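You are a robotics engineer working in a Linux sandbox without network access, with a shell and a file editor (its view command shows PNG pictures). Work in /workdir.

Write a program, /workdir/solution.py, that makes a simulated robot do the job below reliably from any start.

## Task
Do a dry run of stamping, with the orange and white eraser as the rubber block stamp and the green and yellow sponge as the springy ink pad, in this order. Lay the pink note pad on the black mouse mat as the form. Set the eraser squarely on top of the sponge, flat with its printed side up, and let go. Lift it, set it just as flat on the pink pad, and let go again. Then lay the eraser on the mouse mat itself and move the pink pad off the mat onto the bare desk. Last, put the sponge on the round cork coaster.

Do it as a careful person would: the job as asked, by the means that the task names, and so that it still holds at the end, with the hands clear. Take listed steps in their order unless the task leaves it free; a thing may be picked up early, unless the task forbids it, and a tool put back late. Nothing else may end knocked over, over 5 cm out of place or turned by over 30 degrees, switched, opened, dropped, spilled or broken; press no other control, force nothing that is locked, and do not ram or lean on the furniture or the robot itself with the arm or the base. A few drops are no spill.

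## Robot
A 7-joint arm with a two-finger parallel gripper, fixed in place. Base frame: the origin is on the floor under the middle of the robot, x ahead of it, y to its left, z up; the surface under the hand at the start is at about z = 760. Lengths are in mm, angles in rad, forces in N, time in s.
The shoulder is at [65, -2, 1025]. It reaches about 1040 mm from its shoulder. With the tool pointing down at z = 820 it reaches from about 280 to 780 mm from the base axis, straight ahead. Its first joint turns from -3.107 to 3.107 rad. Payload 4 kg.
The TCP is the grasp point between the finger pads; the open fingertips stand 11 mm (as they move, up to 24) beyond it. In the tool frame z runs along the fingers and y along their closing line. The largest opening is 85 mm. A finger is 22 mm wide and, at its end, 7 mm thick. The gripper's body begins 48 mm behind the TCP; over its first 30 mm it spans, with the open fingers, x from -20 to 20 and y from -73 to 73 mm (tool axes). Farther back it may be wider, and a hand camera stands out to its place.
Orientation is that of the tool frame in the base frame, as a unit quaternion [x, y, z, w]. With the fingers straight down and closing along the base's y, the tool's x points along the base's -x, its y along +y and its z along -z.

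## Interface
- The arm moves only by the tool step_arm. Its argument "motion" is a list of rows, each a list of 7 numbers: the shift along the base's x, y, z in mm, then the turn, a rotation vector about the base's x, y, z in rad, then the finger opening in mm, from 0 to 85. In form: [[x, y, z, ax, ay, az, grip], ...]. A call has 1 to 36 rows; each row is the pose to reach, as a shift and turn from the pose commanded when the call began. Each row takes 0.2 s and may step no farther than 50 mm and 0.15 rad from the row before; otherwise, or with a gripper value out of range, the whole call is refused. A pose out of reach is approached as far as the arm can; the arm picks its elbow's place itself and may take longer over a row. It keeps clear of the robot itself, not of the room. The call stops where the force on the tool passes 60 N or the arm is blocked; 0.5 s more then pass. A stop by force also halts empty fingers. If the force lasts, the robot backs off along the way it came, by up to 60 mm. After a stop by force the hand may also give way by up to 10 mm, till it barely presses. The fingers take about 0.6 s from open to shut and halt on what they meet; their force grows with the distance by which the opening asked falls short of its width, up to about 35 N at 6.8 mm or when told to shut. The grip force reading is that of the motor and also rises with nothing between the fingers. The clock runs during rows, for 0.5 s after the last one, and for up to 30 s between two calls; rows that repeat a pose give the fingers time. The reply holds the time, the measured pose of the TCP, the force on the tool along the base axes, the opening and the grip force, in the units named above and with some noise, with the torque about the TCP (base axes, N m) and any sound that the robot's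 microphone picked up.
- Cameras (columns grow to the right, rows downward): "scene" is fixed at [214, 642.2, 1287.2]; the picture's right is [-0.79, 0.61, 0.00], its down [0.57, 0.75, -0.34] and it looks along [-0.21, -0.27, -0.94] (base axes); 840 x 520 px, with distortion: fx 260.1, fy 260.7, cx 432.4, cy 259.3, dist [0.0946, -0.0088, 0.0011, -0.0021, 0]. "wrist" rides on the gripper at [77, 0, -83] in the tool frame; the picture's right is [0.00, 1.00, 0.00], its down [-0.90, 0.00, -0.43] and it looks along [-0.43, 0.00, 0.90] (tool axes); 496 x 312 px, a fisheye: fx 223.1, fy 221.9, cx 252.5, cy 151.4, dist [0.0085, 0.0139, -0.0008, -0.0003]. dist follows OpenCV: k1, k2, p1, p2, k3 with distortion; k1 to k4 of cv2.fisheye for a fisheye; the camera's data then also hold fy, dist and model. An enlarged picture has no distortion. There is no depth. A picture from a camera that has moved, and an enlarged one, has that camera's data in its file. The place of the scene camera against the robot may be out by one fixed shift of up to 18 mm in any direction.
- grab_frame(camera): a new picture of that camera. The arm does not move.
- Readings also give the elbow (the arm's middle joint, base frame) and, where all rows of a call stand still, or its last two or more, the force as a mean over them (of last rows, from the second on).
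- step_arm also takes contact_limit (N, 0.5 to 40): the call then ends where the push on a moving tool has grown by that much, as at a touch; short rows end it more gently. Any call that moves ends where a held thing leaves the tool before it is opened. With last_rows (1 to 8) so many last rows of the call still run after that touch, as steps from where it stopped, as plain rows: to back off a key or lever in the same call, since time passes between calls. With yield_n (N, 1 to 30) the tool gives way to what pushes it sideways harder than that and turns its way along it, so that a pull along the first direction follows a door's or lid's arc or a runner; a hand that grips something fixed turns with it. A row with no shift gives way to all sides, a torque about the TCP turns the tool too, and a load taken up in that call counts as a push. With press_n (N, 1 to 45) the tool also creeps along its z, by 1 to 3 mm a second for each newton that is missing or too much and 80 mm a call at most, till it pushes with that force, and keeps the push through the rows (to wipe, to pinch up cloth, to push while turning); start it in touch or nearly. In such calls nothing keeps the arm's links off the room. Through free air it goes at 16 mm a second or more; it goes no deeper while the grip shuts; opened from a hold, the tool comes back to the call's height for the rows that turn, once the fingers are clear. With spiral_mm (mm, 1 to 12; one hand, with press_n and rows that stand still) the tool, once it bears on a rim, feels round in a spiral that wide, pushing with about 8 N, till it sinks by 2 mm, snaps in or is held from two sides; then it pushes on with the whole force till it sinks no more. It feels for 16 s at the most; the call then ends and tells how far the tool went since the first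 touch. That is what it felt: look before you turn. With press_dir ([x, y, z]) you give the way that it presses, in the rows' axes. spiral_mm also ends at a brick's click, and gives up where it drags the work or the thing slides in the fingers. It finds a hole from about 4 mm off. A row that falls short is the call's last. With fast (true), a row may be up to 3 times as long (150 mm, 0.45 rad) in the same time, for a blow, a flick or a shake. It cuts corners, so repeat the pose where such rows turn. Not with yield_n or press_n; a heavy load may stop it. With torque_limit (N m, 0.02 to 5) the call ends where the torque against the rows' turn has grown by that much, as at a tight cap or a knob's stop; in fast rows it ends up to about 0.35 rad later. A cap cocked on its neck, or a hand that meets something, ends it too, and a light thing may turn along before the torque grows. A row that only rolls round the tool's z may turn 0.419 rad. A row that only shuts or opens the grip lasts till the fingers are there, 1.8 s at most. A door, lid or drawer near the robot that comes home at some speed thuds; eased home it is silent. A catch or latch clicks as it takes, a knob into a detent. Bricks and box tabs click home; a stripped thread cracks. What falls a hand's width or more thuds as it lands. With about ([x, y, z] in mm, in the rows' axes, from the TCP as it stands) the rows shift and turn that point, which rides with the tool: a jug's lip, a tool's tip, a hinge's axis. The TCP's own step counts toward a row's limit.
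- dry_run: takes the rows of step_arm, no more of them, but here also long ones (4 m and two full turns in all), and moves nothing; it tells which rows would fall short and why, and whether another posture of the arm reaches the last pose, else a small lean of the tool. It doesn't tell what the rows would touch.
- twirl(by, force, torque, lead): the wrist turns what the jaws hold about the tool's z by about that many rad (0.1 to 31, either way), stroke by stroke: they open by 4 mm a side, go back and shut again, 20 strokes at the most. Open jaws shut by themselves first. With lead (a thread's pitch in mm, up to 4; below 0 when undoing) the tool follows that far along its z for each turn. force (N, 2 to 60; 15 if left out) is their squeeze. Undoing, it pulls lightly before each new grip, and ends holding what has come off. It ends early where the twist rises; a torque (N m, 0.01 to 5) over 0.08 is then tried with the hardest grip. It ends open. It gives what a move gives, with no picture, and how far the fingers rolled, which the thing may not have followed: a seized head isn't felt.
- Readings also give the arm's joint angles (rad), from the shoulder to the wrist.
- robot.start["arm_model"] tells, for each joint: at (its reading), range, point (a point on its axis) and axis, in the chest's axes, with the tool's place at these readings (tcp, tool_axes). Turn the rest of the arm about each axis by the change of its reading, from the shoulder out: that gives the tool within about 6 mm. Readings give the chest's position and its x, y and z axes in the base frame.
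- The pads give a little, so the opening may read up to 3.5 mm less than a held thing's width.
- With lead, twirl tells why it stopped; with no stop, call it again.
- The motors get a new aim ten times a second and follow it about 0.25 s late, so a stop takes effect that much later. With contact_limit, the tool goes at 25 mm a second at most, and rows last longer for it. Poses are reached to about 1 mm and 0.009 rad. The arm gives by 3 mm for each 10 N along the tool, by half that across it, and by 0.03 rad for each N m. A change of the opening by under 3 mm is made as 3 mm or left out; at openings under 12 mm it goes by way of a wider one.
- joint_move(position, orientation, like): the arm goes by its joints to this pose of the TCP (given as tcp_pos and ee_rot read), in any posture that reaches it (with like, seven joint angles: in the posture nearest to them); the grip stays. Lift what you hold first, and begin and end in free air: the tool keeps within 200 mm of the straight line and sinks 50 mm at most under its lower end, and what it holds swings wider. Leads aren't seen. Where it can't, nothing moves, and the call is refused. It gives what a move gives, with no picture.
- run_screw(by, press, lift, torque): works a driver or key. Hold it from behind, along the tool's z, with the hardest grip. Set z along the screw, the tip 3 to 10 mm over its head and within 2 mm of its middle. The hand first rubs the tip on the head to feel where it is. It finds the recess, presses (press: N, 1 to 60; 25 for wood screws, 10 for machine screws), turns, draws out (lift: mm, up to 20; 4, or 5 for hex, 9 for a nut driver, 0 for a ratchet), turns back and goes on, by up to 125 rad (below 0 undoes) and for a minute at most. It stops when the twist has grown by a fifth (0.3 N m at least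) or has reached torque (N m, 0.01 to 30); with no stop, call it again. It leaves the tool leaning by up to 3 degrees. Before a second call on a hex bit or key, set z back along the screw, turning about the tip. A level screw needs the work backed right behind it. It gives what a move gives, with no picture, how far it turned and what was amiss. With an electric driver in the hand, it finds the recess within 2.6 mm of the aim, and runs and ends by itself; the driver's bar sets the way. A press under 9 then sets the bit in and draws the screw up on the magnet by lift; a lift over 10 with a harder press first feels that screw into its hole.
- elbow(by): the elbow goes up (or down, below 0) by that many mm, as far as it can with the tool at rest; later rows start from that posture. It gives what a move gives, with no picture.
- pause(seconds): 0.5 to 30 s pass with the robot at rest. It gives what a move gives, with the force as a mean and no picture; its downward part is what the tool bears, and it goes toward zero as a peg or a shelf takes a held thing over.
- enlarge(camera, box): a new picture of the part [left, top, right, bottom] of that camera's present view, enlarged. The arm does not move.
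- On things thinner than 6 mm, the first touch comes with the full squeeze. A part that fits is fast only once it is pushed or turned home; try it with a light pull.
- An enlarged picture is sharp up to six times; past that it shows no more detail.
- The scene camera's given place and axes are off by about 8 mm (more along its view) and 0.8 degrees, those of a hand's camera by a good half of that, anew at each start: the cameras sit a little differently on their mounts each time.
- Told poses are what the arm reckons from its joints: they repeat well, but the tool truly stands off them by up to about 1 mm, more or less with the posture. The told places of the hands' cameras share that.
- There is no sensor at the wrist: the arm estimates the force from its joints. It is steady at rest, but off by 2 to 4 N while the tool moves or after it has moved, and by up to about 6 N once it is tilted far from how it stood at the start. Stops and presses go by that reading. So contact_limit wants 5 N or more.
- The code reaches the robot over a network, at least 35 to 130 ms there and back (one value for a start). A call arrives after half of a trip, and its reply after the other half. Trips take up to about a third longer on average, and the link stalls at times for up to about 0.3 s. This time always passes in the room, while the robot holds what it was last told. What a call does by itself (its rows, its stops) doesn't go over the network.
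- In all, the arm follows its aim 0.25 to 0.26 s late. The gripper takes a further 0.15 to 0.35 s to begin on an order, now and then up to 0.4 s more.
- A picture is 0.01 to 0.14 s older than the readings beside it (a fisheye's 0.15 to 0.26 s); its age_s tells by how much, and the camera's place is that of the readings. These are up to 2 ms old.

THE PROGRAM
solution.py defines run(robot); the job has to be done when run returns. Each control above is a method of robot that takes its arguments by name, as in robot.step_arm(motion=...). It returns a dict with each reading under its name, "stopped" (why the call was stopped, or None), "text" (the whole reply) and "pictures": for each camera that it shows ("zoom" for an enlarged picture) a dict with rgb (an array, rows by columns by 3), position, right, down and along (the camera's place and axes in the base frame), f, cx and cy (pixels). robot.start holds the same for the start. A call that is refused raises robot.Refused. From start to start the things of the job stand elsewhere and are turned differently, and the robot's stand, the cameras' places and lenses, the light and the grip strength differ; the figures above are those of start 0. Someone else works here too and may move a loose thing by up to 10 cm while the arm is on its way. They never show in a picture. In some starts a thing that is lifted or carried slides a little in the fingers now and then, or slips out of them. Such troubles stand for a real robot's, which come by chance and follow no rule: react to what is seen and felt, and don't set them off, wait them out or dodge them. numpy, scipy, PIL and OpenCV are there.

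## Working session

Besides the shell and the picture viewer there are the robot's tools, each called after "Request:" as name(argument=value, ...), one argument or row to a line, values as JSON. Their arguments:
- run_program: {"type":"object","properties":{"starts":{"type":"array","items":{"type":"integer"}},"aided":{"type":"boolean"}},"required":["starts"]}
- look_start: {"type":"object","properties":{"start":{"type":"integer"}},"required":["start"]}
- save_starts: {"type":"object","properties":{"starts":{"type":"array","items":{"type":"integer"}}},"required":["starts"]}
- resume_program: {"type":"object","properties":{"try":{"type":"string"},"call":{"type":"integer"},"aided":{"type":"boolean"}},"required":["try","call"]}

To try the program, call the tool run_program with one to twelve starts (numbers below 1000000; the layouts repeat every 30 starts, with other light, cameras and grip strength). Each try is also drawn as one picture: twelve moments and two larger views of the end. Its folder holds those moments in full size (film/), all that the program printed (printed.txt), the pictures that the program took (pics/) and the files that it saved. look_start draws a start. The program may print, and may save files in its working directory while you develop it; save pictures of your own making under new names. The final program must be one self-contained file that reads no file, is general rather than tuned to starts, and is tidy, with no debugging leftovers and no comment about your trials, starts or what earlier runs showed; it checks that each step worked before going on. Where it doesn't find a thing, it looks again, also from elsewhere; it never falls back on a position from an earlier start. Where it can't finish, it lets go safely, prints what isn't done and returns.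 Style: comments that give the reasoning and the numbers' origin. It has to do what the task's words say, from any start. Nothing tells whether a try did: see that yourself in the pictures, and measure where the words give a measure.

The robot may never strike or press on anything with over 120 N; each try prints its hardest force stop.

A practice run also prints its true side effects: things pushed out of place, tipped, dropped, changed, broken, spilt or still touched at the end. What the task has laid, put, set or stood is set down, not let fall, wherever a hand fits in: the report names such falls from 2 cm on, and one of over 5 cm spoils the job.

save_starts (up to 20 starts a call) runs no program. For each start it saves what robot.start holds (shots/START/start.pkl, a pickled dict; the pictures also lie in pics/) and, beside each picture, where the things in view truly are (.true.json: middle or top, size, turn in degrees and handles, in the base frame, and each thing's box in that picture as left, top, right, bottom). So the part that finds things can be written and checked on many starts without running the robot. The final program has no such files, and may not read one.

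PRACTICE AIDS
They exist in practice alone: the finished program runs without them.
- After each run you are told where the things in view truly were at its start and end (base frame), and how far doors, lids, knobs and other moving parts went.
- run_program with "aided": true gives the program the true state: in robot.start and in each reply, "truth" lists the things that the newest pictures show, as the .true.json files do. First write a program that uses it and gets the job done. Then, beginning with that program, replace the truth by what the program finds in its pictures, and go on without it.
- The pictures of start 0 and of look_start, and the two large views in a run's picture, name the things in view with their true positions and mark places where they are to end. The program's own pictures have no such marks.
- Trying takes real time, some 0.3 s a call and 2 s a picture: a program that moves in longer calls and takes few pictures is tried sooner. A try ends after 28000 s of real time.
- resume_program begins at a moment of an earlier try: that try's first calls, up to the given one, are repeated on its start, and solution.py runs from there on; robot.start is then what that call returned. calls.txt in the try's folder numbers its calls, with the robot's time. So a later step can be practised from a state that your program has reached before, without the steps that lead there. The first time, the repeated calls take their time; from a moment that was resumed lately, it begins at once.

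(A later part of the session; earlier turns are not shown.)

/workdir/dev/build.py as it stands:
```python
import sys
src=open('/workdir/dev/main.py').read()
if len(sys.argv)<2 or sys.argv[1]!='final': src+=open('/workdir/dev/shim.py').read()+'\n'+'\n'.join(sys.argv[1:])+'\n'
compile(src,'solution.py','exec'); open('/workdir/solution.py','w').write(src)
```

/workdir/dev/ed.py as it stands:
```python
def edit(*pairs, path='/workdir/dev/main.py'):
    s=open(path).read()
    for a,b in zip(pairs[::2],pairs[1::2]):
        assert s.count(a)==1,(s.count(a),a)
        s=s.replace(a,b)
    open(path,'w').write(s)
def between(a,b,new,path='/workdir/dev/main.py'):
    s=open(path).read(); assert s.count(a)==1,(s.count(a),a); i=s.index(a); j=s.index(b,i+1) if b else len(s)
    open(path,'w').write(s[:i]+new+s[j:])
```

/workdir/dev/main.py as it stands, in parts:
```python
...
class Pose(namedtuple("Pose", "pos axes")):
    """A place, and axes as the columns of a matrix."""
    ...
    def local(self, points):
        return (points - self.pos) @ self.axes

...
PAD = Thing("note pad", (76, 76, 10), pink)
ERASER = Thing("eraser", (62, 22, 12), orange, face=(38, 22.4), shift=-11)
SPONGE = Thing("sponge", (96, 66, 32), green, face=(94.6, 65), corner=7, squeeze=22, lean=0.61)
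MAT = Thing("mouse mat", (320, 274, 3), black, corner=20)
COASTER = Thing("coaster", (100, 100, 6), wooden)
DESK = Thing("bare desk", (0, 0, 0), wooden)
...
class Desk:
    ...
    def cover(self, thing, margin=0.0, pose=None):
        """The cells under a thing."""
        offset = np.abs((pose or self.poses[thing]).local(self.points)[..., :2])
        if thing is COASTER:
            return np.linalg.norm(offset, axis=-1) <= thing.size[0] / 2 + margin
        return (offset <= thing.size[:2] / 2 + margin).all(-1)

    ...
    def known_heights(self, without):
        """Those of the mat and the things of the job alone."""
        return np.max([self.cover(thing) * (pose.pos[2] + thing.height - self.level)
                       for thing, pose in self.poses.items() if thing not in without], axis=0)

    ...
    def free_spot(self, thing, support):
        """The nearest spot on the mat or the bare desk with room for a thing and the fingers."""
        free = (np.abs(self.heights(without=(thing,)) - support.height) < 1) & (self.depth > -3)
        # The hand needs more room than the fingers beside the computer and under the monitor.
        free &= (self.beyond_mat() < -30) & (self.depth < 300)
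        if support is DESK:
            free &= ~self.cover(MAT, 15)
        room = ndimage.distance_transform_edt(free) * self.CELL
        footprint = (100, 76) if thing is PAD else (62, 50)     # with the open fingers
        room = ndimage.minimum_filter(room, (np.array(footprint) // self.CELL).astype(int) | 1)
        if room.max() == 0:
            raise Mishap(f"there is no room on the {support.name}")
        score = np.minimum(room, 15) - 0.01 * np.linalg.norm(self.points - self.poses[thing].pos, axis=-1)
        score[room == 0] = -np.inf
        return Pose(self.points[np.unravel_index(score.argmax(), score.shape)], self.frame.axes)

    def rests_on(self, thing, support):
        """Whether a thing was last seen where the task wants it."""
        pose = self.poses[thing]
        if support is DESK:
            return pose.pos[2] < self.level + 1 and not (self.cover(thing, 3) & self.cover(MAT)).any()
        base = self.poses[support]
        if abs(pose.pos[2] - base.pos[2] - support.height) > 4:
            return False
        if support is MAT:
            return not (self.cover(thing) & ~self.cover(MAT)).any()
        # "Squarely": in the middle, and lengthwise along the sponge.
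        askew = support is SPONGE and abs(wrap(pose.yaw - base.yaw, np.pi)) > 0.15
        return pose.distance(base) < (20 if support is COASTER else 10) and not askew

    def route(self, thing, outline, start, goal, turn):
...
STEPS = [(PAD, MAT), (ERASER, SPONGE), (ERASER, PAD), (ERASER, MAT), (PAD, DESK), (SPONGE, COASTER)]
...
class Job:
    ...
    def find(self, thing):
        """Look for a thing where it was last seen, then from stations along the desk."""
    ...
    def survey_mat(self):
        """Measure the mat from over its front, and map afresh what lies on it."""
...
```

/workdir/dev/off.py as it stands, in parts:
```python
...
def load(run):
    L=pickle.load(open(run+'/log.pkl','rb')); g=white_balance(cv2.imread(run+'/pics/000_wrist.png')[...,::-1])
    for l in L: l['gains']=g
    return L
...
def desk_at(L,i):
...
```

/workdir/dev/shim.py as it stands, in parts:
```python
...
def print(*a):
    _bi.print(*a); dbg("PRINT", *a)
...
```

View /workdir/dev/v.png

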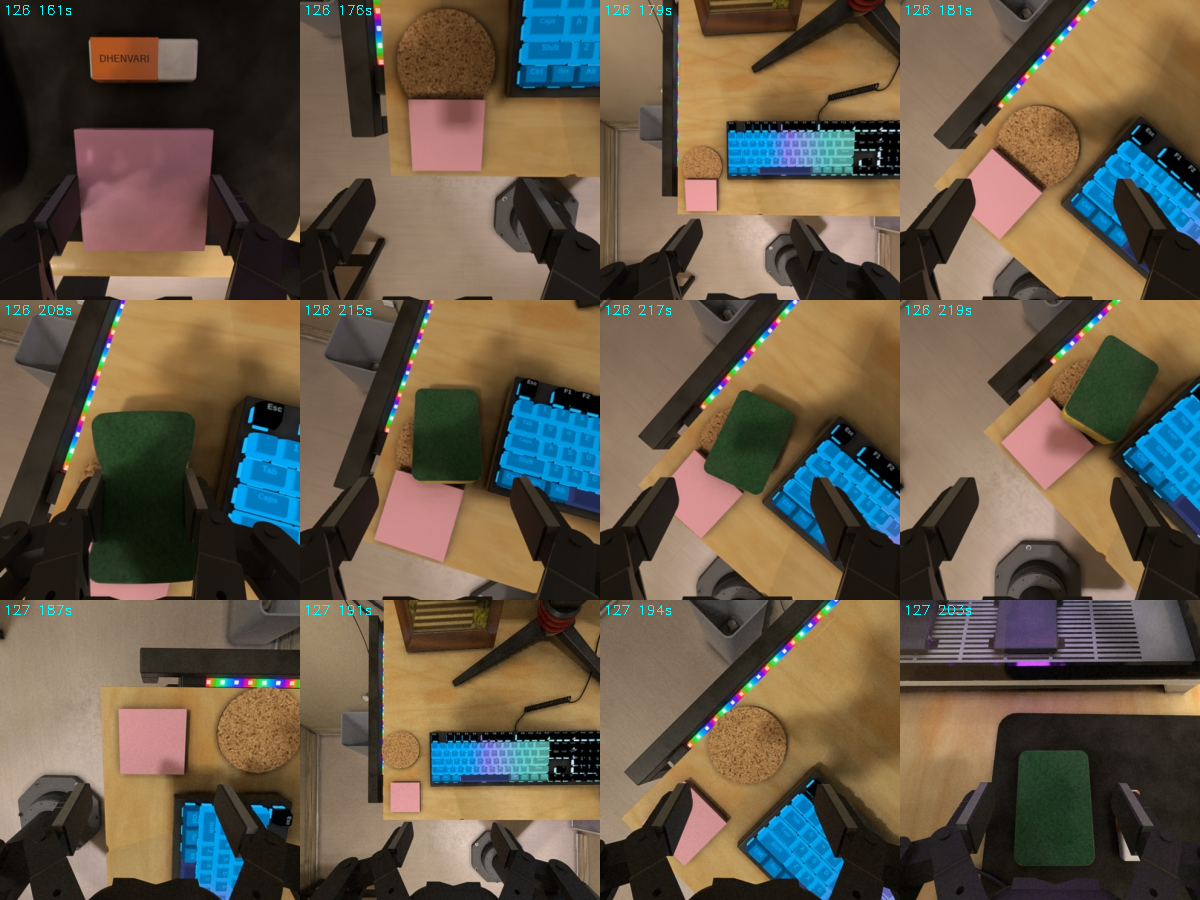

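```bash
cd /workdir; python3 - <<'EOF'
import sys
sys.path.insert(0,'dev')
from ed import *
edit("""        if support is DESK:
            free &= ~self.cover(MAT, 15)
""","""        if support is DESK:     # well off the mat, and out of the way of the sponge and the fingers round it
            free &= ~self.cover(MAT, 15) & ~self.cover(COASTER, 40)
""",
"""        score = np.minimum(room, 15) - 0.01 * np.linalg.norm(self.points - self.poses[thing].pos, axis=-1)
""","""        # A long way is a risk too: a mm more to spare is worth 25 mm of it.
        score = np.minimum(room, 15) - np.linalg.norm(self.points - self.poses[thing].pos, axis=-1) / 25
""",
"""        pose = self.poses[thing]
        if support is DESK:
            return pose.pos[2] < self.level + 1 and not (self.cover(thing, 3) & self.cover(MAT)).any()
        base = self.poses[support]
        if abs(pose.pos[2] - base.pos[2] - support.height) > 4:
            return False
        if support is MAT:
""","""        pose, base = self.poses[thing], self.frame if support is DESK else self.poses[support]
        top = base.pos[2] + support.height
        # It would not lie flat with a rim on anything higher. The eraser does not count: it lies on top.
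        highest = self.level + self.known_heights(without=(thing, ERASER))[self.cover(thing, 3)].max()
        if abs(pose.pos[2] - top) > 4 or highest > top + 1:
            return False
        if support is DESK:
            return True
        if support is MAT:
""",
"""        if support is MAT:
            self.survey_mat()
        for item in (support, thing):
            if item not in (MAT, DESK) and (attempt or item not in desk.poses):
                self.find(item)
""","""        # Cork passes for bare desk until the coaster is on the map; by the last step that look is stale.
        if COASTER not in desk.poses or support is COASTER:
            self.find(COASTER)
        if support is MAT:
            self.survey_mat()
        for item in (support, thing):
            if item in (PAD, ERASER, SPONGE) and (attempt or item not in desk.poses):
                self.find(item)
""")
EOF
awk 'length>120' dev/main.py | wc -l; cat dev/shim.py | head -70; cat dev/off.py
```

```text
0


# ======== development shim (not part of the final program) ========
import pickle as _pickle, builtins as _bi, time as _time, traceback as _tb, sys as _sys
_out = open("out.txt", "w"); _LOG = []; _T = {}; _J = [None]
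def print(*a):
    _bi.print(*a); dbg("PRINT", *a)
def dbg(*a): _bi.print(*a, file=_out, flush=True)
def _stack():
    f = _sys._getframe(2); n = []
    while f:
        if f.f_code.co_name in ("sight_pad","calibrate","survey","survey_mat","find","look_over","pick","bring","carry","set_down","transfer","free_hand","holds_good","roll"): n.append(f.f_code.co_name)
        f = f.f_back
    return "/".join(n[::-1][-2:])
_NAMES = {"note pad":"sticky notes","eraser":"eraser","sponge":"sponge","mouse mat":"mouse mat","coaster":"coaster"}
class _Robot:
    def __init__(s, r): s.r = r; s.start = r.start; s.Refused = r.Refused; s.n = 0; s.last = r.start
    def step_arm(s, **k):
        s.n += 1; r = s.r.step_arm(**k); s.last = r
        dbg(f"  [{s.n}] t={r['clock']:.0f} {_stack()} rows={len(k['motion'])} z={r['tcp_pos'][2]} w={r['grip_width']} f={r['grip_force']} F={r['ft_force']} q6,7={np.round(r['joint angles'][2:],1).tolist()}", r["stopped"] or "")
        return r
    def elbow(s, **k):
        s.n += 1; t = s.last['clock']; q = s.last['joint angles']; r = s.r.elbow(**k); s.last = r
        dbg(f"  [{s.n}] ELBOW dt={r['clock']-t:.1f} {np.round(q,1)} -> {np.round(r['joint angles'],1)}", r["stopped"] or ""); return r
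    def enlarge(s, **k):
        s.n += 1; r = s.r.enlarge(**k); j = _J[0]
        for t in r.get("truth") or []: _T[t["name"]] = t
        _LOG.append(dict(name=_stack(), n=s.n, pic=r["pictures"]["zoom"], truth=r.get("truth"), mount=j.mount, gains=j.arm.gains, box=k["box"],
                         frame=j.desk and tuple(j.desk.frame), poses=j.desk and {t.name: tuple(p) for t, p in j.desk.poses.items()},
                         held=j.grip and j.grip.thing.name, held_pose=j.grip and tuple(j.held_pose()), read={a: b for a, b in s.last.items() if a not in ("pictures", "truth")}))
        dbg(f"  [{s.n}] PIC {len(_LOG)-1} {_stack()}")
        return r
def _wrapm(cls, name, after):
    f = getattr(cls, name)
    def g(self, *a, **k):
        t = _time.process_time(); r = f(self, *a, **k); after(self, r, _time.process_time() - t, *a); return r
    setattr(cls, name, g)
def _err(th, p):
    t = _T.get(_NAMES[th.name])
    return "" if not t else f" err={np.round(p.pos + [0,0,th.height/2] - t['centre'],1)} tilt={t.get('tilt')}"
def _uv(d, p): return f"{np.round(d.frame.local(p.pos))} yaw={np.degrees(wrap(p.yaw-d.frame.yaw)):.0f}"
_wrapm(Desk, "see_things", lambda d, r, t, *a: dbg(f"      sees ({t:.1f}s)", "; ".join(f"{th.name} {_uv(d, d.poses[th])}{_err(th, d.poses[th])}" for th in r)))
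_wrapm(Desk, "see_coaster", lambda d, r, t, *a: dbg("      coaster", r, r and _uv(d, d.poses[COASTER]) + _err(COASTER, d.poses[COASTER])))
_wrapm(Job, "plan", lambda j, r, t, *a: dbg(f"    plan ({t:.1f}s) {a[0].name}->{a[1].name} width={r[0].width} lean={np.arctan2(r[0].tool.axes[2,0],-r[0].tool.axes[2,2]):.2f} toolyaw={np.degrees(wrap(r[1].then(r[0].tool).yaw-j.desk.frame.yaw)):.0f} place={_uv(j.desk, r[1])} stretch={stretch(r[1].then(r[0].tool)):.0f}"))
_wrapm(Job, "calibrate", lambda j, r, t, *a: dbg("    mount", np.round(j.mount[:3], 1), np.round(np.degrees(j.mount[3:]), 2), "level", r.pos[2].round(1), _err(PAD, r)))
_MAPS = []
_wrapm(Desk, "route", lambda d, r, t, *a: _MAPS.append(dict(n=len(_LOG), name=a[0].name, h=np.minimum(d.heights(without=(a[0],)), 255).astype(np.uint8), path=np.column_stack(d.cells(r)))))
_init = Job.__init__
def _i(self, robot): _init(self, robot); _J[0] = self
Job.__init__ = _i
_run = run
def run(robot):
    try: _run(_Robot(robot))
    except Exception: dbg(_tb.format_exc()); _bi.print(_tb.format_exc()[-600:])
    finally:
        j = _J[0]
        if j.desk and MAT in j.desk.poses: _MAPS.append(dict(n=len(_LOG), name="end", h=np.minimum(j.desk.heights(), 255).astype(np.uint8), path=np.zeros((0, 2), int)))
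        _pickle.dump(_LOG, open("log.pkl", "wb")); _pickle.dump(_MAPS, open("maps.pkl", "wb"))
import pickle,glob,sys,numpy as np,cv2
sys.path.insert(0,'/workdir/dev')
from main import *
TH={t.name:t for t in (PAD,ERASER,SPONGE,MAT,COASTER)}
def load(run):
    L=pickle.load(open(run+'/log.pkl','rb')); g=white_balance(cv2.imread(run+'/pics/000_wrist.png')[...,::-1])
    for l in L: l['gains']=g
    return L
def view(l): return View(l['pic'],l['mount'],l['gains'])
def desk_at(L,i):
    l=L[i]; d=Desk(Pose(*l['frame']))
    for k in L[:i+1]:
        if k['frame'] is not None and not k['held']: d.see_wood(view(k))
    for n,p in l['poses'].items():
        if n=='mouse mat': d.poses[MAT]=Pose(*p)
    for n,p in l['poses'].items():
        if n!='mouse mat': d.note(TH[n],Pose(*p))
    return d
```

```bash
cd /workdir; cat > dev/t20.py <<'EOF'
import sys; sys.path.insert(0,'/workdir/dev')
from off import *
for run in sorted(glob.glob('runs/016*')):
    L=load(run); d=desk_at(L,len(L)-1)
    ok=[bool(d.rests_on(*s)) for s in STEPS[3:]]
    # the pad back on the mat, whole desk mapped, coaster known
    onmat=[l for l in L if l['poses'] and 'note pad' in l['poses'] and l['poses']['note pad'][0][2]>d.level+2 and not l['held']][-1]
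    end=d.poses[PAD]; d.poses[PAD]=Pose(*onmat['poses']['note pad'])
    okm=bool(d.rests_on(PAD,MAT))
    spot=d.free_spot(PAD,DESK)
    mat=d.frame.local(d.poses[MAT].pos)[0]
    # the end state of the failure: the pad 72 mm from the coaster's middle
    d.poses[PAD]=Pose(np.r_[(d.poses[COASTER].pos-72*d.frame.axes[:,1])[:2],d.level],d.frame.axes)
    bad=[bool(d.rests_on(*s)) for s in STEPS[4:]]
    print(run[-2:],ok,okm,'spot',np.round(d.frame.local(spot.pos)[:2]-[mat,0]),'was',np.round(d.frame.local(end.pos)[:2]-[mat,0]),'bad state passes:',bad)
EOF
python3 dev/t20.py
```

```text
45 [True, True, True] True spot [-240.   46.] was [-240.   46.] bad state passes: [False, False]
48 [True, True, True] True spot [-238.   44.] was [-236.   44.] bad state passes: [False, False]
49 [True, True, True] True spot [-240.   46.] was [-240.   46.] bad state passes: [False, False]
51 [True, True, True] True spot [-239.   46.] was [-239.   47.] bad state passes: [False, False]
53 [True, True, True] True spot [-238.   46.] was [-238.   44.] bad state passes: [False, False]
54 [True, True, True] True spot [-240.   46.] was [-240.   45.] bad state passes: [False, False]
55 [True, True, True] True spot [-238.   44.] was [-238.   45.] bad state passes: [False, False]
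56 [True, True, True] True spot [-239.   44.] was [-338.   45.] bad state passes: [False, False]
57 [True, True, True] True spot [-236.   44.] was [-386.   45.] bad state passes: [False, False]
58 [True, True, True] True spot [-239.   44.] was [-240.   45.] bad state passes: [False, False]
59 [True, True, True] True spot [-238.   46.] was [-239.   48.] bad state passes: [False, False]
60 [True, True, True] True spot [-237.   46.] was [-238.   47.] bad state passes: [False, False]
```

```bash
cd /workdir; python3 dev/build.py final; cp solution.py dev/final_021.py; md5sum solution.py
```

```text
eb2668ec6d4649cab7459f4612779263  solution.py
```

Request:
run_program(
  starts=[126,127,130,131,132,133,134,135,136,137,138,139],
)

```text
start 126: the program ran to its end; ended at 225 s after 134 calls; force stops 0; side effects: none; picture: runs/021_start126/film.png
truly, at the start (base frame, mm): sticky notes middle [350.0, 421.0, 765.0], turned -45.0 degrees; mouse mat middle [611.0, 339.0, 761.0], turned -46.0 degrees; eraser middle [81.0, 656.0, 766.0], turned -53.0 degrees; sponge middle [700.0, 346.0, 779.0]; plywood desk top [601.0, 530.0, 760.0], turned -45.0 degrees; coaster middle [95.0, 781.0, 763.0], turned -45.0 degrees; number pad zero key middle [400.0, 463.0, 785.0], slid to -0.0 (shut 0.0, open 4.0); number pad dot key middle [420.0, 443.0, 785.0], slid to -0.0 (shut 0.0, open 4.0); right key middle [376.0, 486.0, 785.0], slid to -0.0 (shut 0.0, open 4.0); down key middle [362.0, 499.0, 785.0], slid to -0.0 (shut 0.0, open 4.0); number pad enter key middle [440.0, 436.0, 786.0], slid to -0.0 (shut 0.0, open 4.0); left key middle [349.0, 513.0, 785.0], slid to -0.0 (shut 0.0, open 4.0); number pad two key middle [420.0, 470.0, 786.0], slid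 to -0.0 (shut 0.0, open 4.0); number pad one key middle [406.0, 483.0, 786.0], slid to -0.0 (shut 0.0, open 4.0); number pad three key middle [433.0, 456.0, 786.0], slid to -0.0 (shut 0.0, open 4.0); up key middle [375.0, 513.0, 786.0], slid to -0.0 (shut 0.0, open 4.0)
truly, at the end (base frame, mm): sticky notes middle [353.0, 418.0, 765.0], turned -45.0 degrees; mouse mat middle [611.0, 339.0, 761.0], turned -46.0 degrees; eraser middle [635.0, 303.0, 769.0], turned -45.0 degrees; sponge middle [93.0, 785.0, 782.0]; plywood desk top [601.0, 530.0, 760.0], turned -45.0 degrees; coaster middle [95.0, 781.0, 763.0], turned -45.0 degrees; right mouse button middle [565.0, 380.0, 789.0], slid to -0.0 (shut 0.0, open 1.0); computer mouse middle [533.0, 364.0, 783.0], turned -45.0 degrees; scroll wheel middle [554.0, 390.0, 786.0], turned to -0.0 degrees (shut 0.0, open 360.0); left mouse button middle [542.0, 400.0, 789.0], slid to -0.0 (shut 0.0, open 1.0); forward thumb button middle [517.0, 394.0, 784.0], slid to -0.0 (shut 0.0, open 1.0); number pad enter key middle [440.0, 436.0, 786.0], slid to -0.0 (shut 0.0, open 4.0); number pad plus key middle [467.0, 463.0, 788.0], slid to -0.0 (shut 0.0, open 4.0); number pad minus key middle [487.0, 484.0, 790.0], slid to -0.0 (shut 0.0, open 4.0); computer glass door middle [834.0, 295.0, 996.0], turned to 0.0 degrees (shut 0.0, open 48.0); lock key middle [504.0, 501.0, 791.0], slid to -0.0 (shut 0.0, open 4.0)
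truly, parts that move: number pad zero key slides from 0 (shut) to 4 (open) mm: -0 at the start, -0 to -0 on the way, -0 at the end; number pad dot key slides from 0 (shut) to 4 (open) mm: -0 at the start, -0 to -0 on the way, -0 at the end; right key slides from 0 (shut) to 4 (open) mm: -0 at the start, -0 to -0 on the way, -0 at the end; down key slides from 0 (shut) to 4 (open) mm: -0 at the start, -0 to -0 on the way, -0 at the end; number pad enter key slides from 0 (shut) to 4 (open) mm: -0 at the start, -0 to -0 on the way, -0 at the end; left key slides from 0 (shut) to 4 (open) mm: -0 at the start, -0 to -0 on the way, -0 at the end; number pad two key slides from 0 (shut) to 4 (open) mm: -0 at the start, -0 to -0 on the way, -0 at the end; number pad one key slides from 0 (shut) to 4 (open) mm: -0 at the start, -0 to -0 on the way, -0 at the end
Mishap: the mouse mat is not where it seemed to be
Done.

start 127: the program ran to its end; ended at 239 s after 139 calls; force stops 0; side effects: none; picture: runs/021_start127/film.png
truly, at the start (base frame, mm): sticky notes middle [279.0, 421.0, 765.0], turned -45.0 degrees; mouse mat middle [540.0, 339.0, 761.0], turned -46.0 degrees; eraser middle [41.0, 655.0, 766.0], turned -130.0 degrees; sponge middle [629.0, 346.0, 779.0]; plywood desk top [530.0, 530.0, 760.0], turned -45.0 degrees; coaster middle [60.0, 839.0, 763.0], turned 64.0 degrees; space key middle [157.0, 631.0, 785.0], slid to -0.0 (shut 0.0, open 4.0); alt key middle [106.0, 681.0, 785.0], slid to -0.0 (shut 0.0, open 4.0); sys key middle [89.0, 698.0, 785.0], slid to -0.0 (shut 0.0, open 4.0); second alt key middle [208.0, 581.0, 785.0], slid to -0.0 (shut 0.0, open 4.0); ctrl key middle [72.0, 715.0, 785.0], slid to -0.0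 (shut 0.0, open 4.0); v key middle [155.0, 660.0, 786.0], slid to -0.0 (shut 0.0, open 4.0); b key middle [169.0, 646.0, 786.0], slid to -0.0 (shut 0.0, open 4.0); fn key middle [225.0, 564.0, 785.0], slid to -0.0 (shut 0.0, open 4.0); c key middle [142.0, 673.0, 786.0], slid to -0.0 (shut 0.0, open 4.0); n key middle [182.0, 633.0, 786.0], slid to -0.0 (shut 0.0, open 4.0)
truly, at the end (base frame, mm): sticky notes middle [286.0, 417.0, 765.0], turned -45.0 degrees; mouse mat middle [540.0, 339.0, 761.0], turned -46.0 degrees; eraser middle [568.0, 306.0, 769.0], turned 134.0 degrees; sponge middle [66.0, 844.0, 782.0]; plywood desk top [530.0, 530.0, 760.0], turned -45.0 degrees; coaster middle [60.0, 839.0, 763.0], turned 63.0 degrees; right mouse button middle [494.0, 380.0, 789.0], slid to -0.0 (shut 0.0, open 1.0); scroll wheel middle [483.0, 390.0, 786.0], turned to -0.0 degrees (shut 0.0, open 360.0); computer mouse middle [462.0, 364.0, 783.0], turned -45.0 degrees; left mouse button middle [471.0, 400.0, 789.0], slid to -0.0 (shut 0.0, open 1.0); back thumb button middle [436.0, 382.0, 784.0], slid to -0.0 (shut 0.0, open 1.0); forward thumb button middle [446.0, 394.0, 784.0], slid to -0.0 (shut 0.0, open 1.0); number pad plus key middle [396.0, 463.0, 788.0], slid to -0.0 (shut 0.0, open 4.0); number pad enter key middle [369.0, 436.0, 786.0], slid to -0.0 (shut 0.0, open 4.0); number pad minus key middle [416.0, 484.0, 790.0], slid to -0.0 (shut 0.0, open 4.0); computer glass door middle [764.0, 295.0, 996.0], turned to 0.0 degrees (shut 0.0, open 48.0)
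truly, parts that move: space key slides from 0 (shut) to 4 (open) mm: -0 at the start, -0 to -0 on the way, -0 at the end; alt key slides from 0 (shut) to 4 (open) mm: -0 at the start, -0 to -0 on the way, -0 at the end; sys key slides from 0 (shut) to 4 (open) mm: -0 at the start, -0 to -0 on the way, -0 at the end; second alt key slides from 0 (shut) to 4 (open) mm: -0 at the start, -0 to -0 on the way, -0 at the end; ctrl key slides from 0 (shut) to 4 (open) mm: -0 at the start, -0 to -0 on the way, -0 at the end; v key slides from 0 (shut) to 4 (open) mm: -0 at the start, -0 to -0 on the way, -0 at the end; b key slides from 0 (shut) to 4 (open) mm: -0 at the start, -0 to -0 on the way, -0 at the end; fn key slides from 0 (shut) to 4 (open) mm: -0 at the start, -0 to -0 on the way, -0 at the end
Mishap: stopped in row 3: the held thing left the tool; the commanded pose is now the measured one
Done.

start 130: the program ran to its end; ended at 244 s after 139 calls; force stops 0; side effects: none; picture: runs/021_start130/film.png
truly, at the start (base frame, mm): sticky notes middle [385.0, 386.0, 765.0], turned -45.0 degrees; mouse mat middle [646.0, 304.0, 761.0], turned -46.0 degrees; eraser middle [222.0, 529.0, 766.0], turned -57.0 degrees; sponge middle [735.0, 311.0, 779.0]; plywood desk top [636.0, 495.0, 760.0], turned -45.0 degrees; coaster middle [210.0, 834.0, 763.0], turned 49.0 degrees; computer mouse middle [568.0, 329.0, 783.0], turned -45.0 degrees; right mouse button middle [600.0, 345.0, 789.0], slid to -0.0 (shut 0.0, open 1.0); left mouse button middle [577.0, 364.0, 789.0], slid to -0.0 (shut 0.0, open 1.0)
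truly, at the end (base frame, mm): sticky notes middle [388.0, 387.0, 765.0], turned -45.0 degrees; mouse mat middle [646.0, 304.0, 761.0], turned -46.0 degrees; eraser middle [665.0, 283.0, 769.0], turned -45.0 degrees; sponge middle [213.0, 838.0, 782.0]; plywood desk top [636.0, 495.0, 760.0], turned -45.0 degrees; coaster middle [210.0, 835.0, 763.0], turned 49.0 degrees; right mouse button middle [600.0, 345.0, 789.0], slid to -0.0 (shut 0.0, open 1.0); scroll wheel middle [589.0, 355.0, 786.0], turned to -0.0 degrees (shut 0.0, open 360.0); computer mouse middle [568.0, 329.0, 783.0], turned -45.0 degrees; left mouse button middle [577.0, 365.0, 789.0], slid to -0.0 (shut 0.0, open 1.0); forward thumb button middle [552.0, 359.0, 784.0], slid to -0.0 (shut 0.0, open 1.0); number pad plus key middle [502.0, 428.0, 788.0], slid to -0.0 (shut 0.0, open 4.0); number pad enter key middle [475.0, 401.0, 786.0], slid to -0.0 (shut 0.0, open 4.0); number pad minus key middle [522.0, 449.0, 790.0], slid to -0.0 (shut 0.0, open 4.0); lock key middle [539.0, 466.0, 791.0], slid to -0.0 (shut 0.0, open 4.0); number pad six key middle [482.0, 435.0, 787.0], slid to -0.0 (shut 0.0, open 4.0)
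truly, parts that move: right mouse button slides from 0 (shut) to 1 (open) mm: -0 at the start, -0 to -0 on the way, -0 at the end; left mouse button slides from 0 (shut) to 1 (open) mm: -0 at the start, -0 to -0 on the way, -0 at the end; number pad enter key slides from 0 (shut) to 4 (open) mm: -0 at the start, -0 to -0 on the way, -0 at the end; number pad dot key slides from 0 (shut) to 4 (open) mm: -0 at the start, -0 to -0 on the way, -0 at the end; number pad zero key slides from 0 (shut) to 4 (open) mm: -0 at the start, -0 to -0 on the way, -0 at the end; right key slides from 0 (shut) to 4 (open) mm: -0 at the start, -0 to -0 on the way, -0 at the end; down key slides from 0 (shut) to 4 (open) mm: -0 at the start, -0 to -0 on the way, -0 at the end; left key slides from 0 (shut) to 4 (open) mm: -0 at the start, -0 to -0 on the way, -0 at the end
Mishap: the eraser is no longer where it was
Done.

start 131: the program ran to its end; ended at 225 s after 129 calls; force stops 0; side effects: none; picture: runs/021_start131/film.png
truly, at the start (base frame, mm): sticky notes middle [287.0, 393.0, 765.0], turned -42.0 degrees; mouse mat middle [575.0, 304.0, 761.0], turned -46.0 degrees; eraser middle [184.0, 511.0, 766.0], turned -54.0 degrees; sponge middle [665.0, 311.0, 779.0]; plywood desk top [565.0, 495.0, 760.0], turned -45.0 degrees; coaster middle [97.0, 808.0, 763.0], turned 158.0 degrees; alt key middle [141.0, 646.0, 785.0], slid to -0.0 (shut 0.0, open 4.0); sys key middle [124.0, 663.0, 785.0], slid to -0.0 (shut 0.0, open 4.0); space key middle [192.0, 596.0, 785.0], slid to -0.0 (shut 0.0, open 4.0); ctrl key middle [107.0, 679.0, 785.0], slid to -0.0 (shut 0.0, open 4.0); x key middle [163.0, 651.0, 786.0], slid to -0.0 (shut 0.0, open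 4.0); c key middle [177.0, 638.0, 786.0], slid to -0.0 (shut 0.0, open 4.0); z key middle [149.0, 665.0, 786.0], slid to -0.0 (shut 0.0, open 4.0); v key middle [190.0, 625.0, 786.0], slid to -0.0 (shut 0.0, open 4.0); shift key middle [127.0, 686.0, 786.0], slid to -0.0 (shut 0.0, open 4.0); b key middle [204.0, 611.0, 786.0], slid to -0.0 (shut 0.0, open 4.0)
truly, at the end (base frame, mm): sticky notes middle [318.0, 385.0, 765.0], turned -44.0 degrees; mouse mat middle [576.0, 304.0, 761.0], turned -46.0 degrees; eraser middle [601.0, 273.0, 769.0], turned -45.0 degrees; sponge middle [102.0, 810.0, 782.0]; plywood desk top [565.0, 495.0, 760.0], turned -45.0 degrees; coaster middle [97.0, 808.0, 763.0], turned 158.0 degrees; right mouse button middle [529.0, 345.0, 789.0], slid to -0.0 (shut 0.0, open 1.0); scroll wheel middle [518.0, 355.0, 786.0], turned to -0.0 degrees (shut 0.0, open 360.0); computer mouse middle [498.0, 329.0, 783.0], turned -45.0 degrees; left mouse button middle [507.0, 364.0, 789.0], slid to -0.0 (shut 0.0, open 1.0); forward thumb button middle [481.0, 359.0, 784.0], slid to -0.0 (shut 0.0, open 1.0); number pad plus key middle [431.0, 428.0, 788.0], slid to -0.0 (shut 0.0, open 4.0); number pad enter key middle [405.0, 401.0, 786.0], slid to -0.0 (shut 0.0, open 4.0); number pad minus key middle [451.0, 449.0, 790.0], slid to -0.0 (shut 0.0, open 4.0); lock key middle [468.0, 466.0, 791.0], slid to -0.0 (shut 0.0, open 4.0); computer glass door middle [799.0, 260.0, 996.0], turned to 0.0 degrees (shut 0.0, open 48.0)
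truly, parts that move: alt key slides from 0 (shut) to 4 (open) mm: -0 at the start, -0 to -0 on the way, -0 at the end; sys key slides from 0 (shut) to 4 (open) mm: -0 at the start, -0 to -0 on the way, -0 at the end; space key slides from 0 (shut) to 4 (open) mm: -0 at the start, -0 to -0 on the way, -0 at the end; ctrl key slides from 0 (shut) to 4 (open) mm: -0 at the start, -0 to -0 on the way, -0 at the end; x key slides from 0 (shut) to 4 (open) mm: -0 at the start, -0 to -0 on the way, -0 at the end; c key slides from 0 (shut) to 4 (open) mm: -0 at the start, -0 to -0 on the way, -0 at the end; z key slides from 0 (shut) to 4 (open) mm: -0 at the start, -0 to -0 on the way, -0 at the end; v key slides from 0 (shut) to 4 (open) mm: -0 at the start, -0 to -0 on the way, -0 at the end
Done.

start 132: the program ran to its end; ended at 300 s after 172 calls; force stops 0; side effects: none; picture: runs/021_start132/film.png
truly, at the start (base frame, mm): sticky notes middle [279.0, 350.0, 765.0], turned -45.0 degrees; mouse mat middle [540.0, 268.0, 761.0], turned -46.0 degrees; eraser middle [71.0, 547.0, 766.0], turned 107.0 degrees; sponge middle [629.0, 276.0, 779.0]; plywood desk top [530.0, 460.0, 760.0], turned -45.0 degrees; coaster middle [24.0, 711.0, 763.0], turned -45.0 degrees; computer glass door middle [764.0, 225.0, 996.0], turned to 0.0 degrees (shut 0.0, open 48.0); right mouse button middle [494.0, 309.0, 789.0], slid to -0.0 (shut 0.0, open 1.0); computer mouse middle [462.0, 294.0, 783.0], turned -45.0 degrees; scroll wheel middle [483.0, 319.0, 786.0], turned to -0.0 degrees (shut 0.0, open 360.0); left mouse button middle [471.0, 329.0, 789.0], slid to -0.0 (shut 0.0, open 1.0); monitor power button middle [635.0, 447.0, 945.0],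 slid to -0.0 (shut 0.0, open 2.0); number pad enter key middle [369.0, 366.0, 786.0], slid to -0.0 (shut 0.0, open 4.0); intake fan middle [795.0, 4.0, 865.0], turned to -0.0 degrees (shut 0.0, open 360.0); number pad plus key middle [396.0, 393.0, 788.0], slid to -0.0 (shut 0.0, open 4.0); number pad minus key middle [416.0, 413.0, 790.0], slid to -0.0 (shut 0.0, open 4.0)
truly, at the end (base frame, mm): sticky notes middle [280.0, 350.0, 765.0], turned -44.0 degrees; mouse mat middle [540.0, 268.0, 761.0], turned -46.0 degrees; eraser middle [564.0, 236.0, 769.0], turned -45.0 degrees; sponge middle [22.0, 715.0, 782.0]; plywood desk top [530.0, 460.0, 760.0], turned -45.0 degrees; coaster middle [25.0, 711.0, 763.0], turned -45.0 degrees; right mouse button middle [494.0, 309.0, 789.0], slid to -0.0 (shut 0.0, open 1.0); scroll wheel middle [483.0, 319.0, 786.0], turned to -0.0 degrees (shut 0.0, open 360.0); computer mouse middle [462.0, 294.0, 783.0], turned -45.0 degrees; left mouse button middle [471.0, 329.0, 789.0], slid to -0.0 (shut 0.0, open 1.0); forward thumb button middle [446.0, 323.0, 784.0], slid to -0.0 (shut 0.0, open 1.0); number pad plus key middle [396.0, 393.0, 788.0], slid to -0.0 (shut 0.0, open 4.0); number pad enter key middle [369.0, 366.0, 786.0], slid to -0.0 (shut 0.0, open 4.0); number pad minus key middle [416.0, 413.0, 790.0], slid to -0.0 (shut 0.0, open 4.0); lock key middle [433.0, 430.0, 791.0], slid to -0.0 (shut 0.0, open 4.0); computer glass door middle [764.0, 225.0, 996.0], turned to 0.0 degrees (shut 0.0, open 48.0)
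truly, parts that move: computer glass door turns from 0 (shut) to 48 (open) degrees: 0 at the start, 0 to 0 on the way, 0 at the end; right mouse button slides from 0 (shut) to 1 (open) mm: -0 at the start, -0 to -0 on the way, -0 at the end; scroll wheel turns from 0 (shut) to 360 (open) degrees: -0 at the start, -0 to -0 on the way, -0 at the end; left mouse button slides from 0 (shut) to 1 (open) mm: -0 at the start, -0 to -0 on the way, -0 at the end; monitor power button slides from 0 (shut) to 2 (open) mm: -0 at the start, -0 to -0 on the way, -0 at the end; number pad enter key slides from 0 (shut) to 4 (open) mm: -0 at the start, -0 to -0 on the way, -0 at the end; intake fan turns from 0 (shut) to 360 (open) degrees: -0 at the start, -0 to -0 on the way, -0 at the end; number pad plus key slides from 0 (shut) to 4 (open) mm: -0 at the start, -0 to -0 on the way, -0 at the end
Mishap: stopped in row 11: the held thing left the tool; the commanded pose is now the measured one
Mishap: stopped in row 5: the held thing left the tool; the commanded pose is now the measured one
Mishap: the eraser is no longer where it was
Done.

start 133: the program ran to its end; ended at 229 s after 136 calls; force stops 0; side effects: none; picture: runs/021_start133/film.png
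truly, at the start (base frame, mm): sticky notes middle [350.0, 350.0, 765.0], turned -45.0 degrees; mouse mat middle [611.0, 268.0, 761.0], turned -46.0 degrees; eraser middle [189.0, 487.0, 766.0], turned 158.0 degrees; sponge middle [700.0, 276.0, 779.0]; plywood desk top [601.0, 460.0, 760.0], turned -45.0 degrees; coaster middle [242.0, 856.0, 763.0], turned -35.0 degrees; number pad dot key middle [420.0, 372.0, 785.0], slid to -0.0 (shut 0.0, open 4.0); number pad enter key middle [440.0, 366.0, 786.0], slid to -0.0 (shut 0.0, open 4.0); number pad zero key middle [399.0, 392.0, 785.0], slid to -0.0 (shut 0.0, open 4.0); number pad three key middle [433.0, 386.0, 786.0], slid to -0.0 (shut 0.0, open 4.0); number pad two key middle [420.0, 399.0, 786.0], slid to -0.0 (shut 0.0, open 4.0); right key middle [376.0, 416.0, 785.0], slid to -0.0 (shut 0.0, open 4.0); number pad one key middle [406.0, 412.0, 786.0], slid to -0.0 (shut 0.0, open 4.0); number pad six key middle [446.0, 399.0, 787.0], slid to -0.0 (shut 0.0, open 4.0); down key middle [362.0, 429.0, 785.0], slid to -0.0 (shut 0.0, open 4.0); number pad five key middle [433.0, 413.0, 787.0], slid to -0.0 (shut 0.0, open 4.0)
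truly, at the end (base frame, mm): sticky notes middle [356.0, 348.0, 765.0], turned -44.0 degrees; mouse mat middle [611.0, 268.0, 761.0], turned -46.0 degrees; eraser middle [638.0, 235.0, 769.0], turned 135.0 degrees; sponge middle [240.0, 859.0, 782.0]; plywood desk top [601.0, 460.0, 760.0], turned -45.0 degrees; coaster middle [242.0, 856.0, 763.0], turned -35.0 degrees; right mouse button middle [565.0, 309.0, 789.0], slid to -0.0 (shut 0.0, open 1.0); scroll wheel middle [553.0, 319.0, 786.0], turned to -0.0 degrees (shut 0.0, open 360.0); computer mouse middle [533.0, 294.0, 783.0], turned -45.0 degrees; left mouse button middle [542.0, 329.0, 789.0], slid to -0.0 (shut 0.0, open 1.0); number pad plus key middle [467.0, 393.0, 788.0], slid to -0.0 (shut 0.0, open 4.0); number pad enter key middle [440.0, 366.0, 786.0], slid to -0.0 (shut 0.0, open 4.0); number pad minus key middle [487.0, 413.0, 790.0], slid to -0.0 (shut 0.0, open 4.0); lock key middle [504.0, 430.0, 791.0], slid to -0.0 (shut 0.0, open 4.0); monitor power button middle [706.0, 447.0, 945.0], slid to -0.0 (shut 0.0, open 2.0); computer glass door middle [834.0, 225.0, 996.0], turned to 0.0 degrees (shut 0.0, open 48.0)
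truly, parts that move: number pad dot key slides from 0 (shut) to 4 (open) mm: -0 at the start, -0 to -0 on the way, -0 at the end; number pad enter key slides from 0 (shut) to 4 (open) mm: -0 at the start, -0 to -0 on the way, -0 at the end; number pad zero key slides from 0 (shut) to 4 (open) mm: -0 at the start, -0 to -0 on the way, -0 at the end; number pad three key slides from 0 (shut) to 4 (open) mm: -0 at the start, -0 to -0 on the way, -0 at the end; number pad two key slides from 0 (shut) to 4 (open) mm: -0 at the start, -0 to -0 on the way, -0 at the end; right key slides from 0 (shut) to 4 (open) mm: -0 at the start, -0 to -0 on the way, -0 at the end; number pad one key slides from 0 (shut) to 4 (open) mm: -0 at the start, -0 to -0 on the way, -0 at the end; number pad six key slides from 0 (shut) to 4 (open) mm: -0 at the start, -0 to -0 on the way, -0 at the end
Mishap: the note pad is no longer where it was
Done.

start 134: the program ran to its end; ended at 229 s after 133 calls; force stops 0; side effects: none; picture: runs/021_start134/film.png
truly, at the start (base frame, mm): sticky notes middle [279.0, 350.0, 765.0], turned -45.0 degrees; mouse mat middle [540.0, 268.0, 761.0], turned -46.0 degrees; eraser middle [196.0, 392.0, 766.0], turned -32.0 degrees; sponge middle [629.0, 276.0, 779.0]; plywood desk top [530.0, 460.0, 760.0], turned -45.0 degrees; coaster middle [-12.0, 700.0, 763.0], turned -71.0 degrees; computer mouse middle [462.0, 294.0, 783.0], turned -45.0 degrees; right mouse button middle [494.0, 309.0, 789.0], slid to -0.0 (shut 0.0, open 1.0); computer glass door middle [764.0, 225.0, 996.0], turned to 0.0 degrees (shut 0.0, open 48.0); left mouse button middle [471.0, 329.0, 789.0], slid to -0.0 (shut 0.0, open 1.0); number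 pad enter key middle [369.0, 366.0, 786.0], slid to -0.0 (shut 0.0, open 4.0); number pad dot key middle [349.0, 372.0, 785.0], slid to -0.0 (shut 0.0, open 4.0); number pad plus key middle [396.0, 393.0, 788.0], slid to -0.0 (shut 0.0, open 4.0); number pad three key middle [362.0, 386.0, 786.0], slid to -0.0 (shut 0.0, open 4.0); intake fan middle [795.0, 4.0, 865.0], turned to -0.0 degrees (shut 0.0, open 360.0); number pad six key middle [376.0, 399.0, 787.0], slid to -0.0 (shut 0.0, open 4.0)
truly, at the end (base frame, mm): sticky notes middle [284.0, 349.0, 765.0], turned -44.0 degrees; mouse mat middle [540.0, 268.0, 761.0], turned -46.0 degrees; eraser middle [562.0, 240.0, 769.0], turned 136.0 degrees; sponge middle [-8.0, 699.0, 782.0]; plywood desk top [530.0, 460.0, 760.0], turned -45.0 degrees; coaster middle [-12.0, 700.0, 763.0], turned -70.0 degrees; right mouse button middle [494.0, 309.0, 789.0], slid to -0.0 (shut 0.0, open 1.0); scroll wheel middle [483.0, 319.0, 786.0], turned to -0.0 degrees (shut 0.0, open 360.0); computer mouse middle [462.0, 294.0, 783.0], turned -45.0 degrees; left mouse button middle [471.0, 329.0, 789.0], slid to -0.0 (shut 0.0, open 1.0); forward thumb button middle [446.0, 323.0, 784.0], slid to -0.0 (shut 0.0, open 1.0); number pad plus key middle [396.0, 393.0, 788.0], slid to -0.0 (shut 0.0, open 4.0); number pad enter key middle [369.0, 366.0, 786.0], slid to -0.0 (shut 0.0, open 4.0); number pad minus key middle [416.0, 413.0, 790.0], slid to -0.0 (shut 0.0, open 4.0); lock key middle [433.0, 430.0, 791.0], slid to -0.0 (shut 0.0, open 4.0); monitor power button middle [635.0, 447.0, 945.0], slid to -0.0 (shut 0.0, open 2.0)
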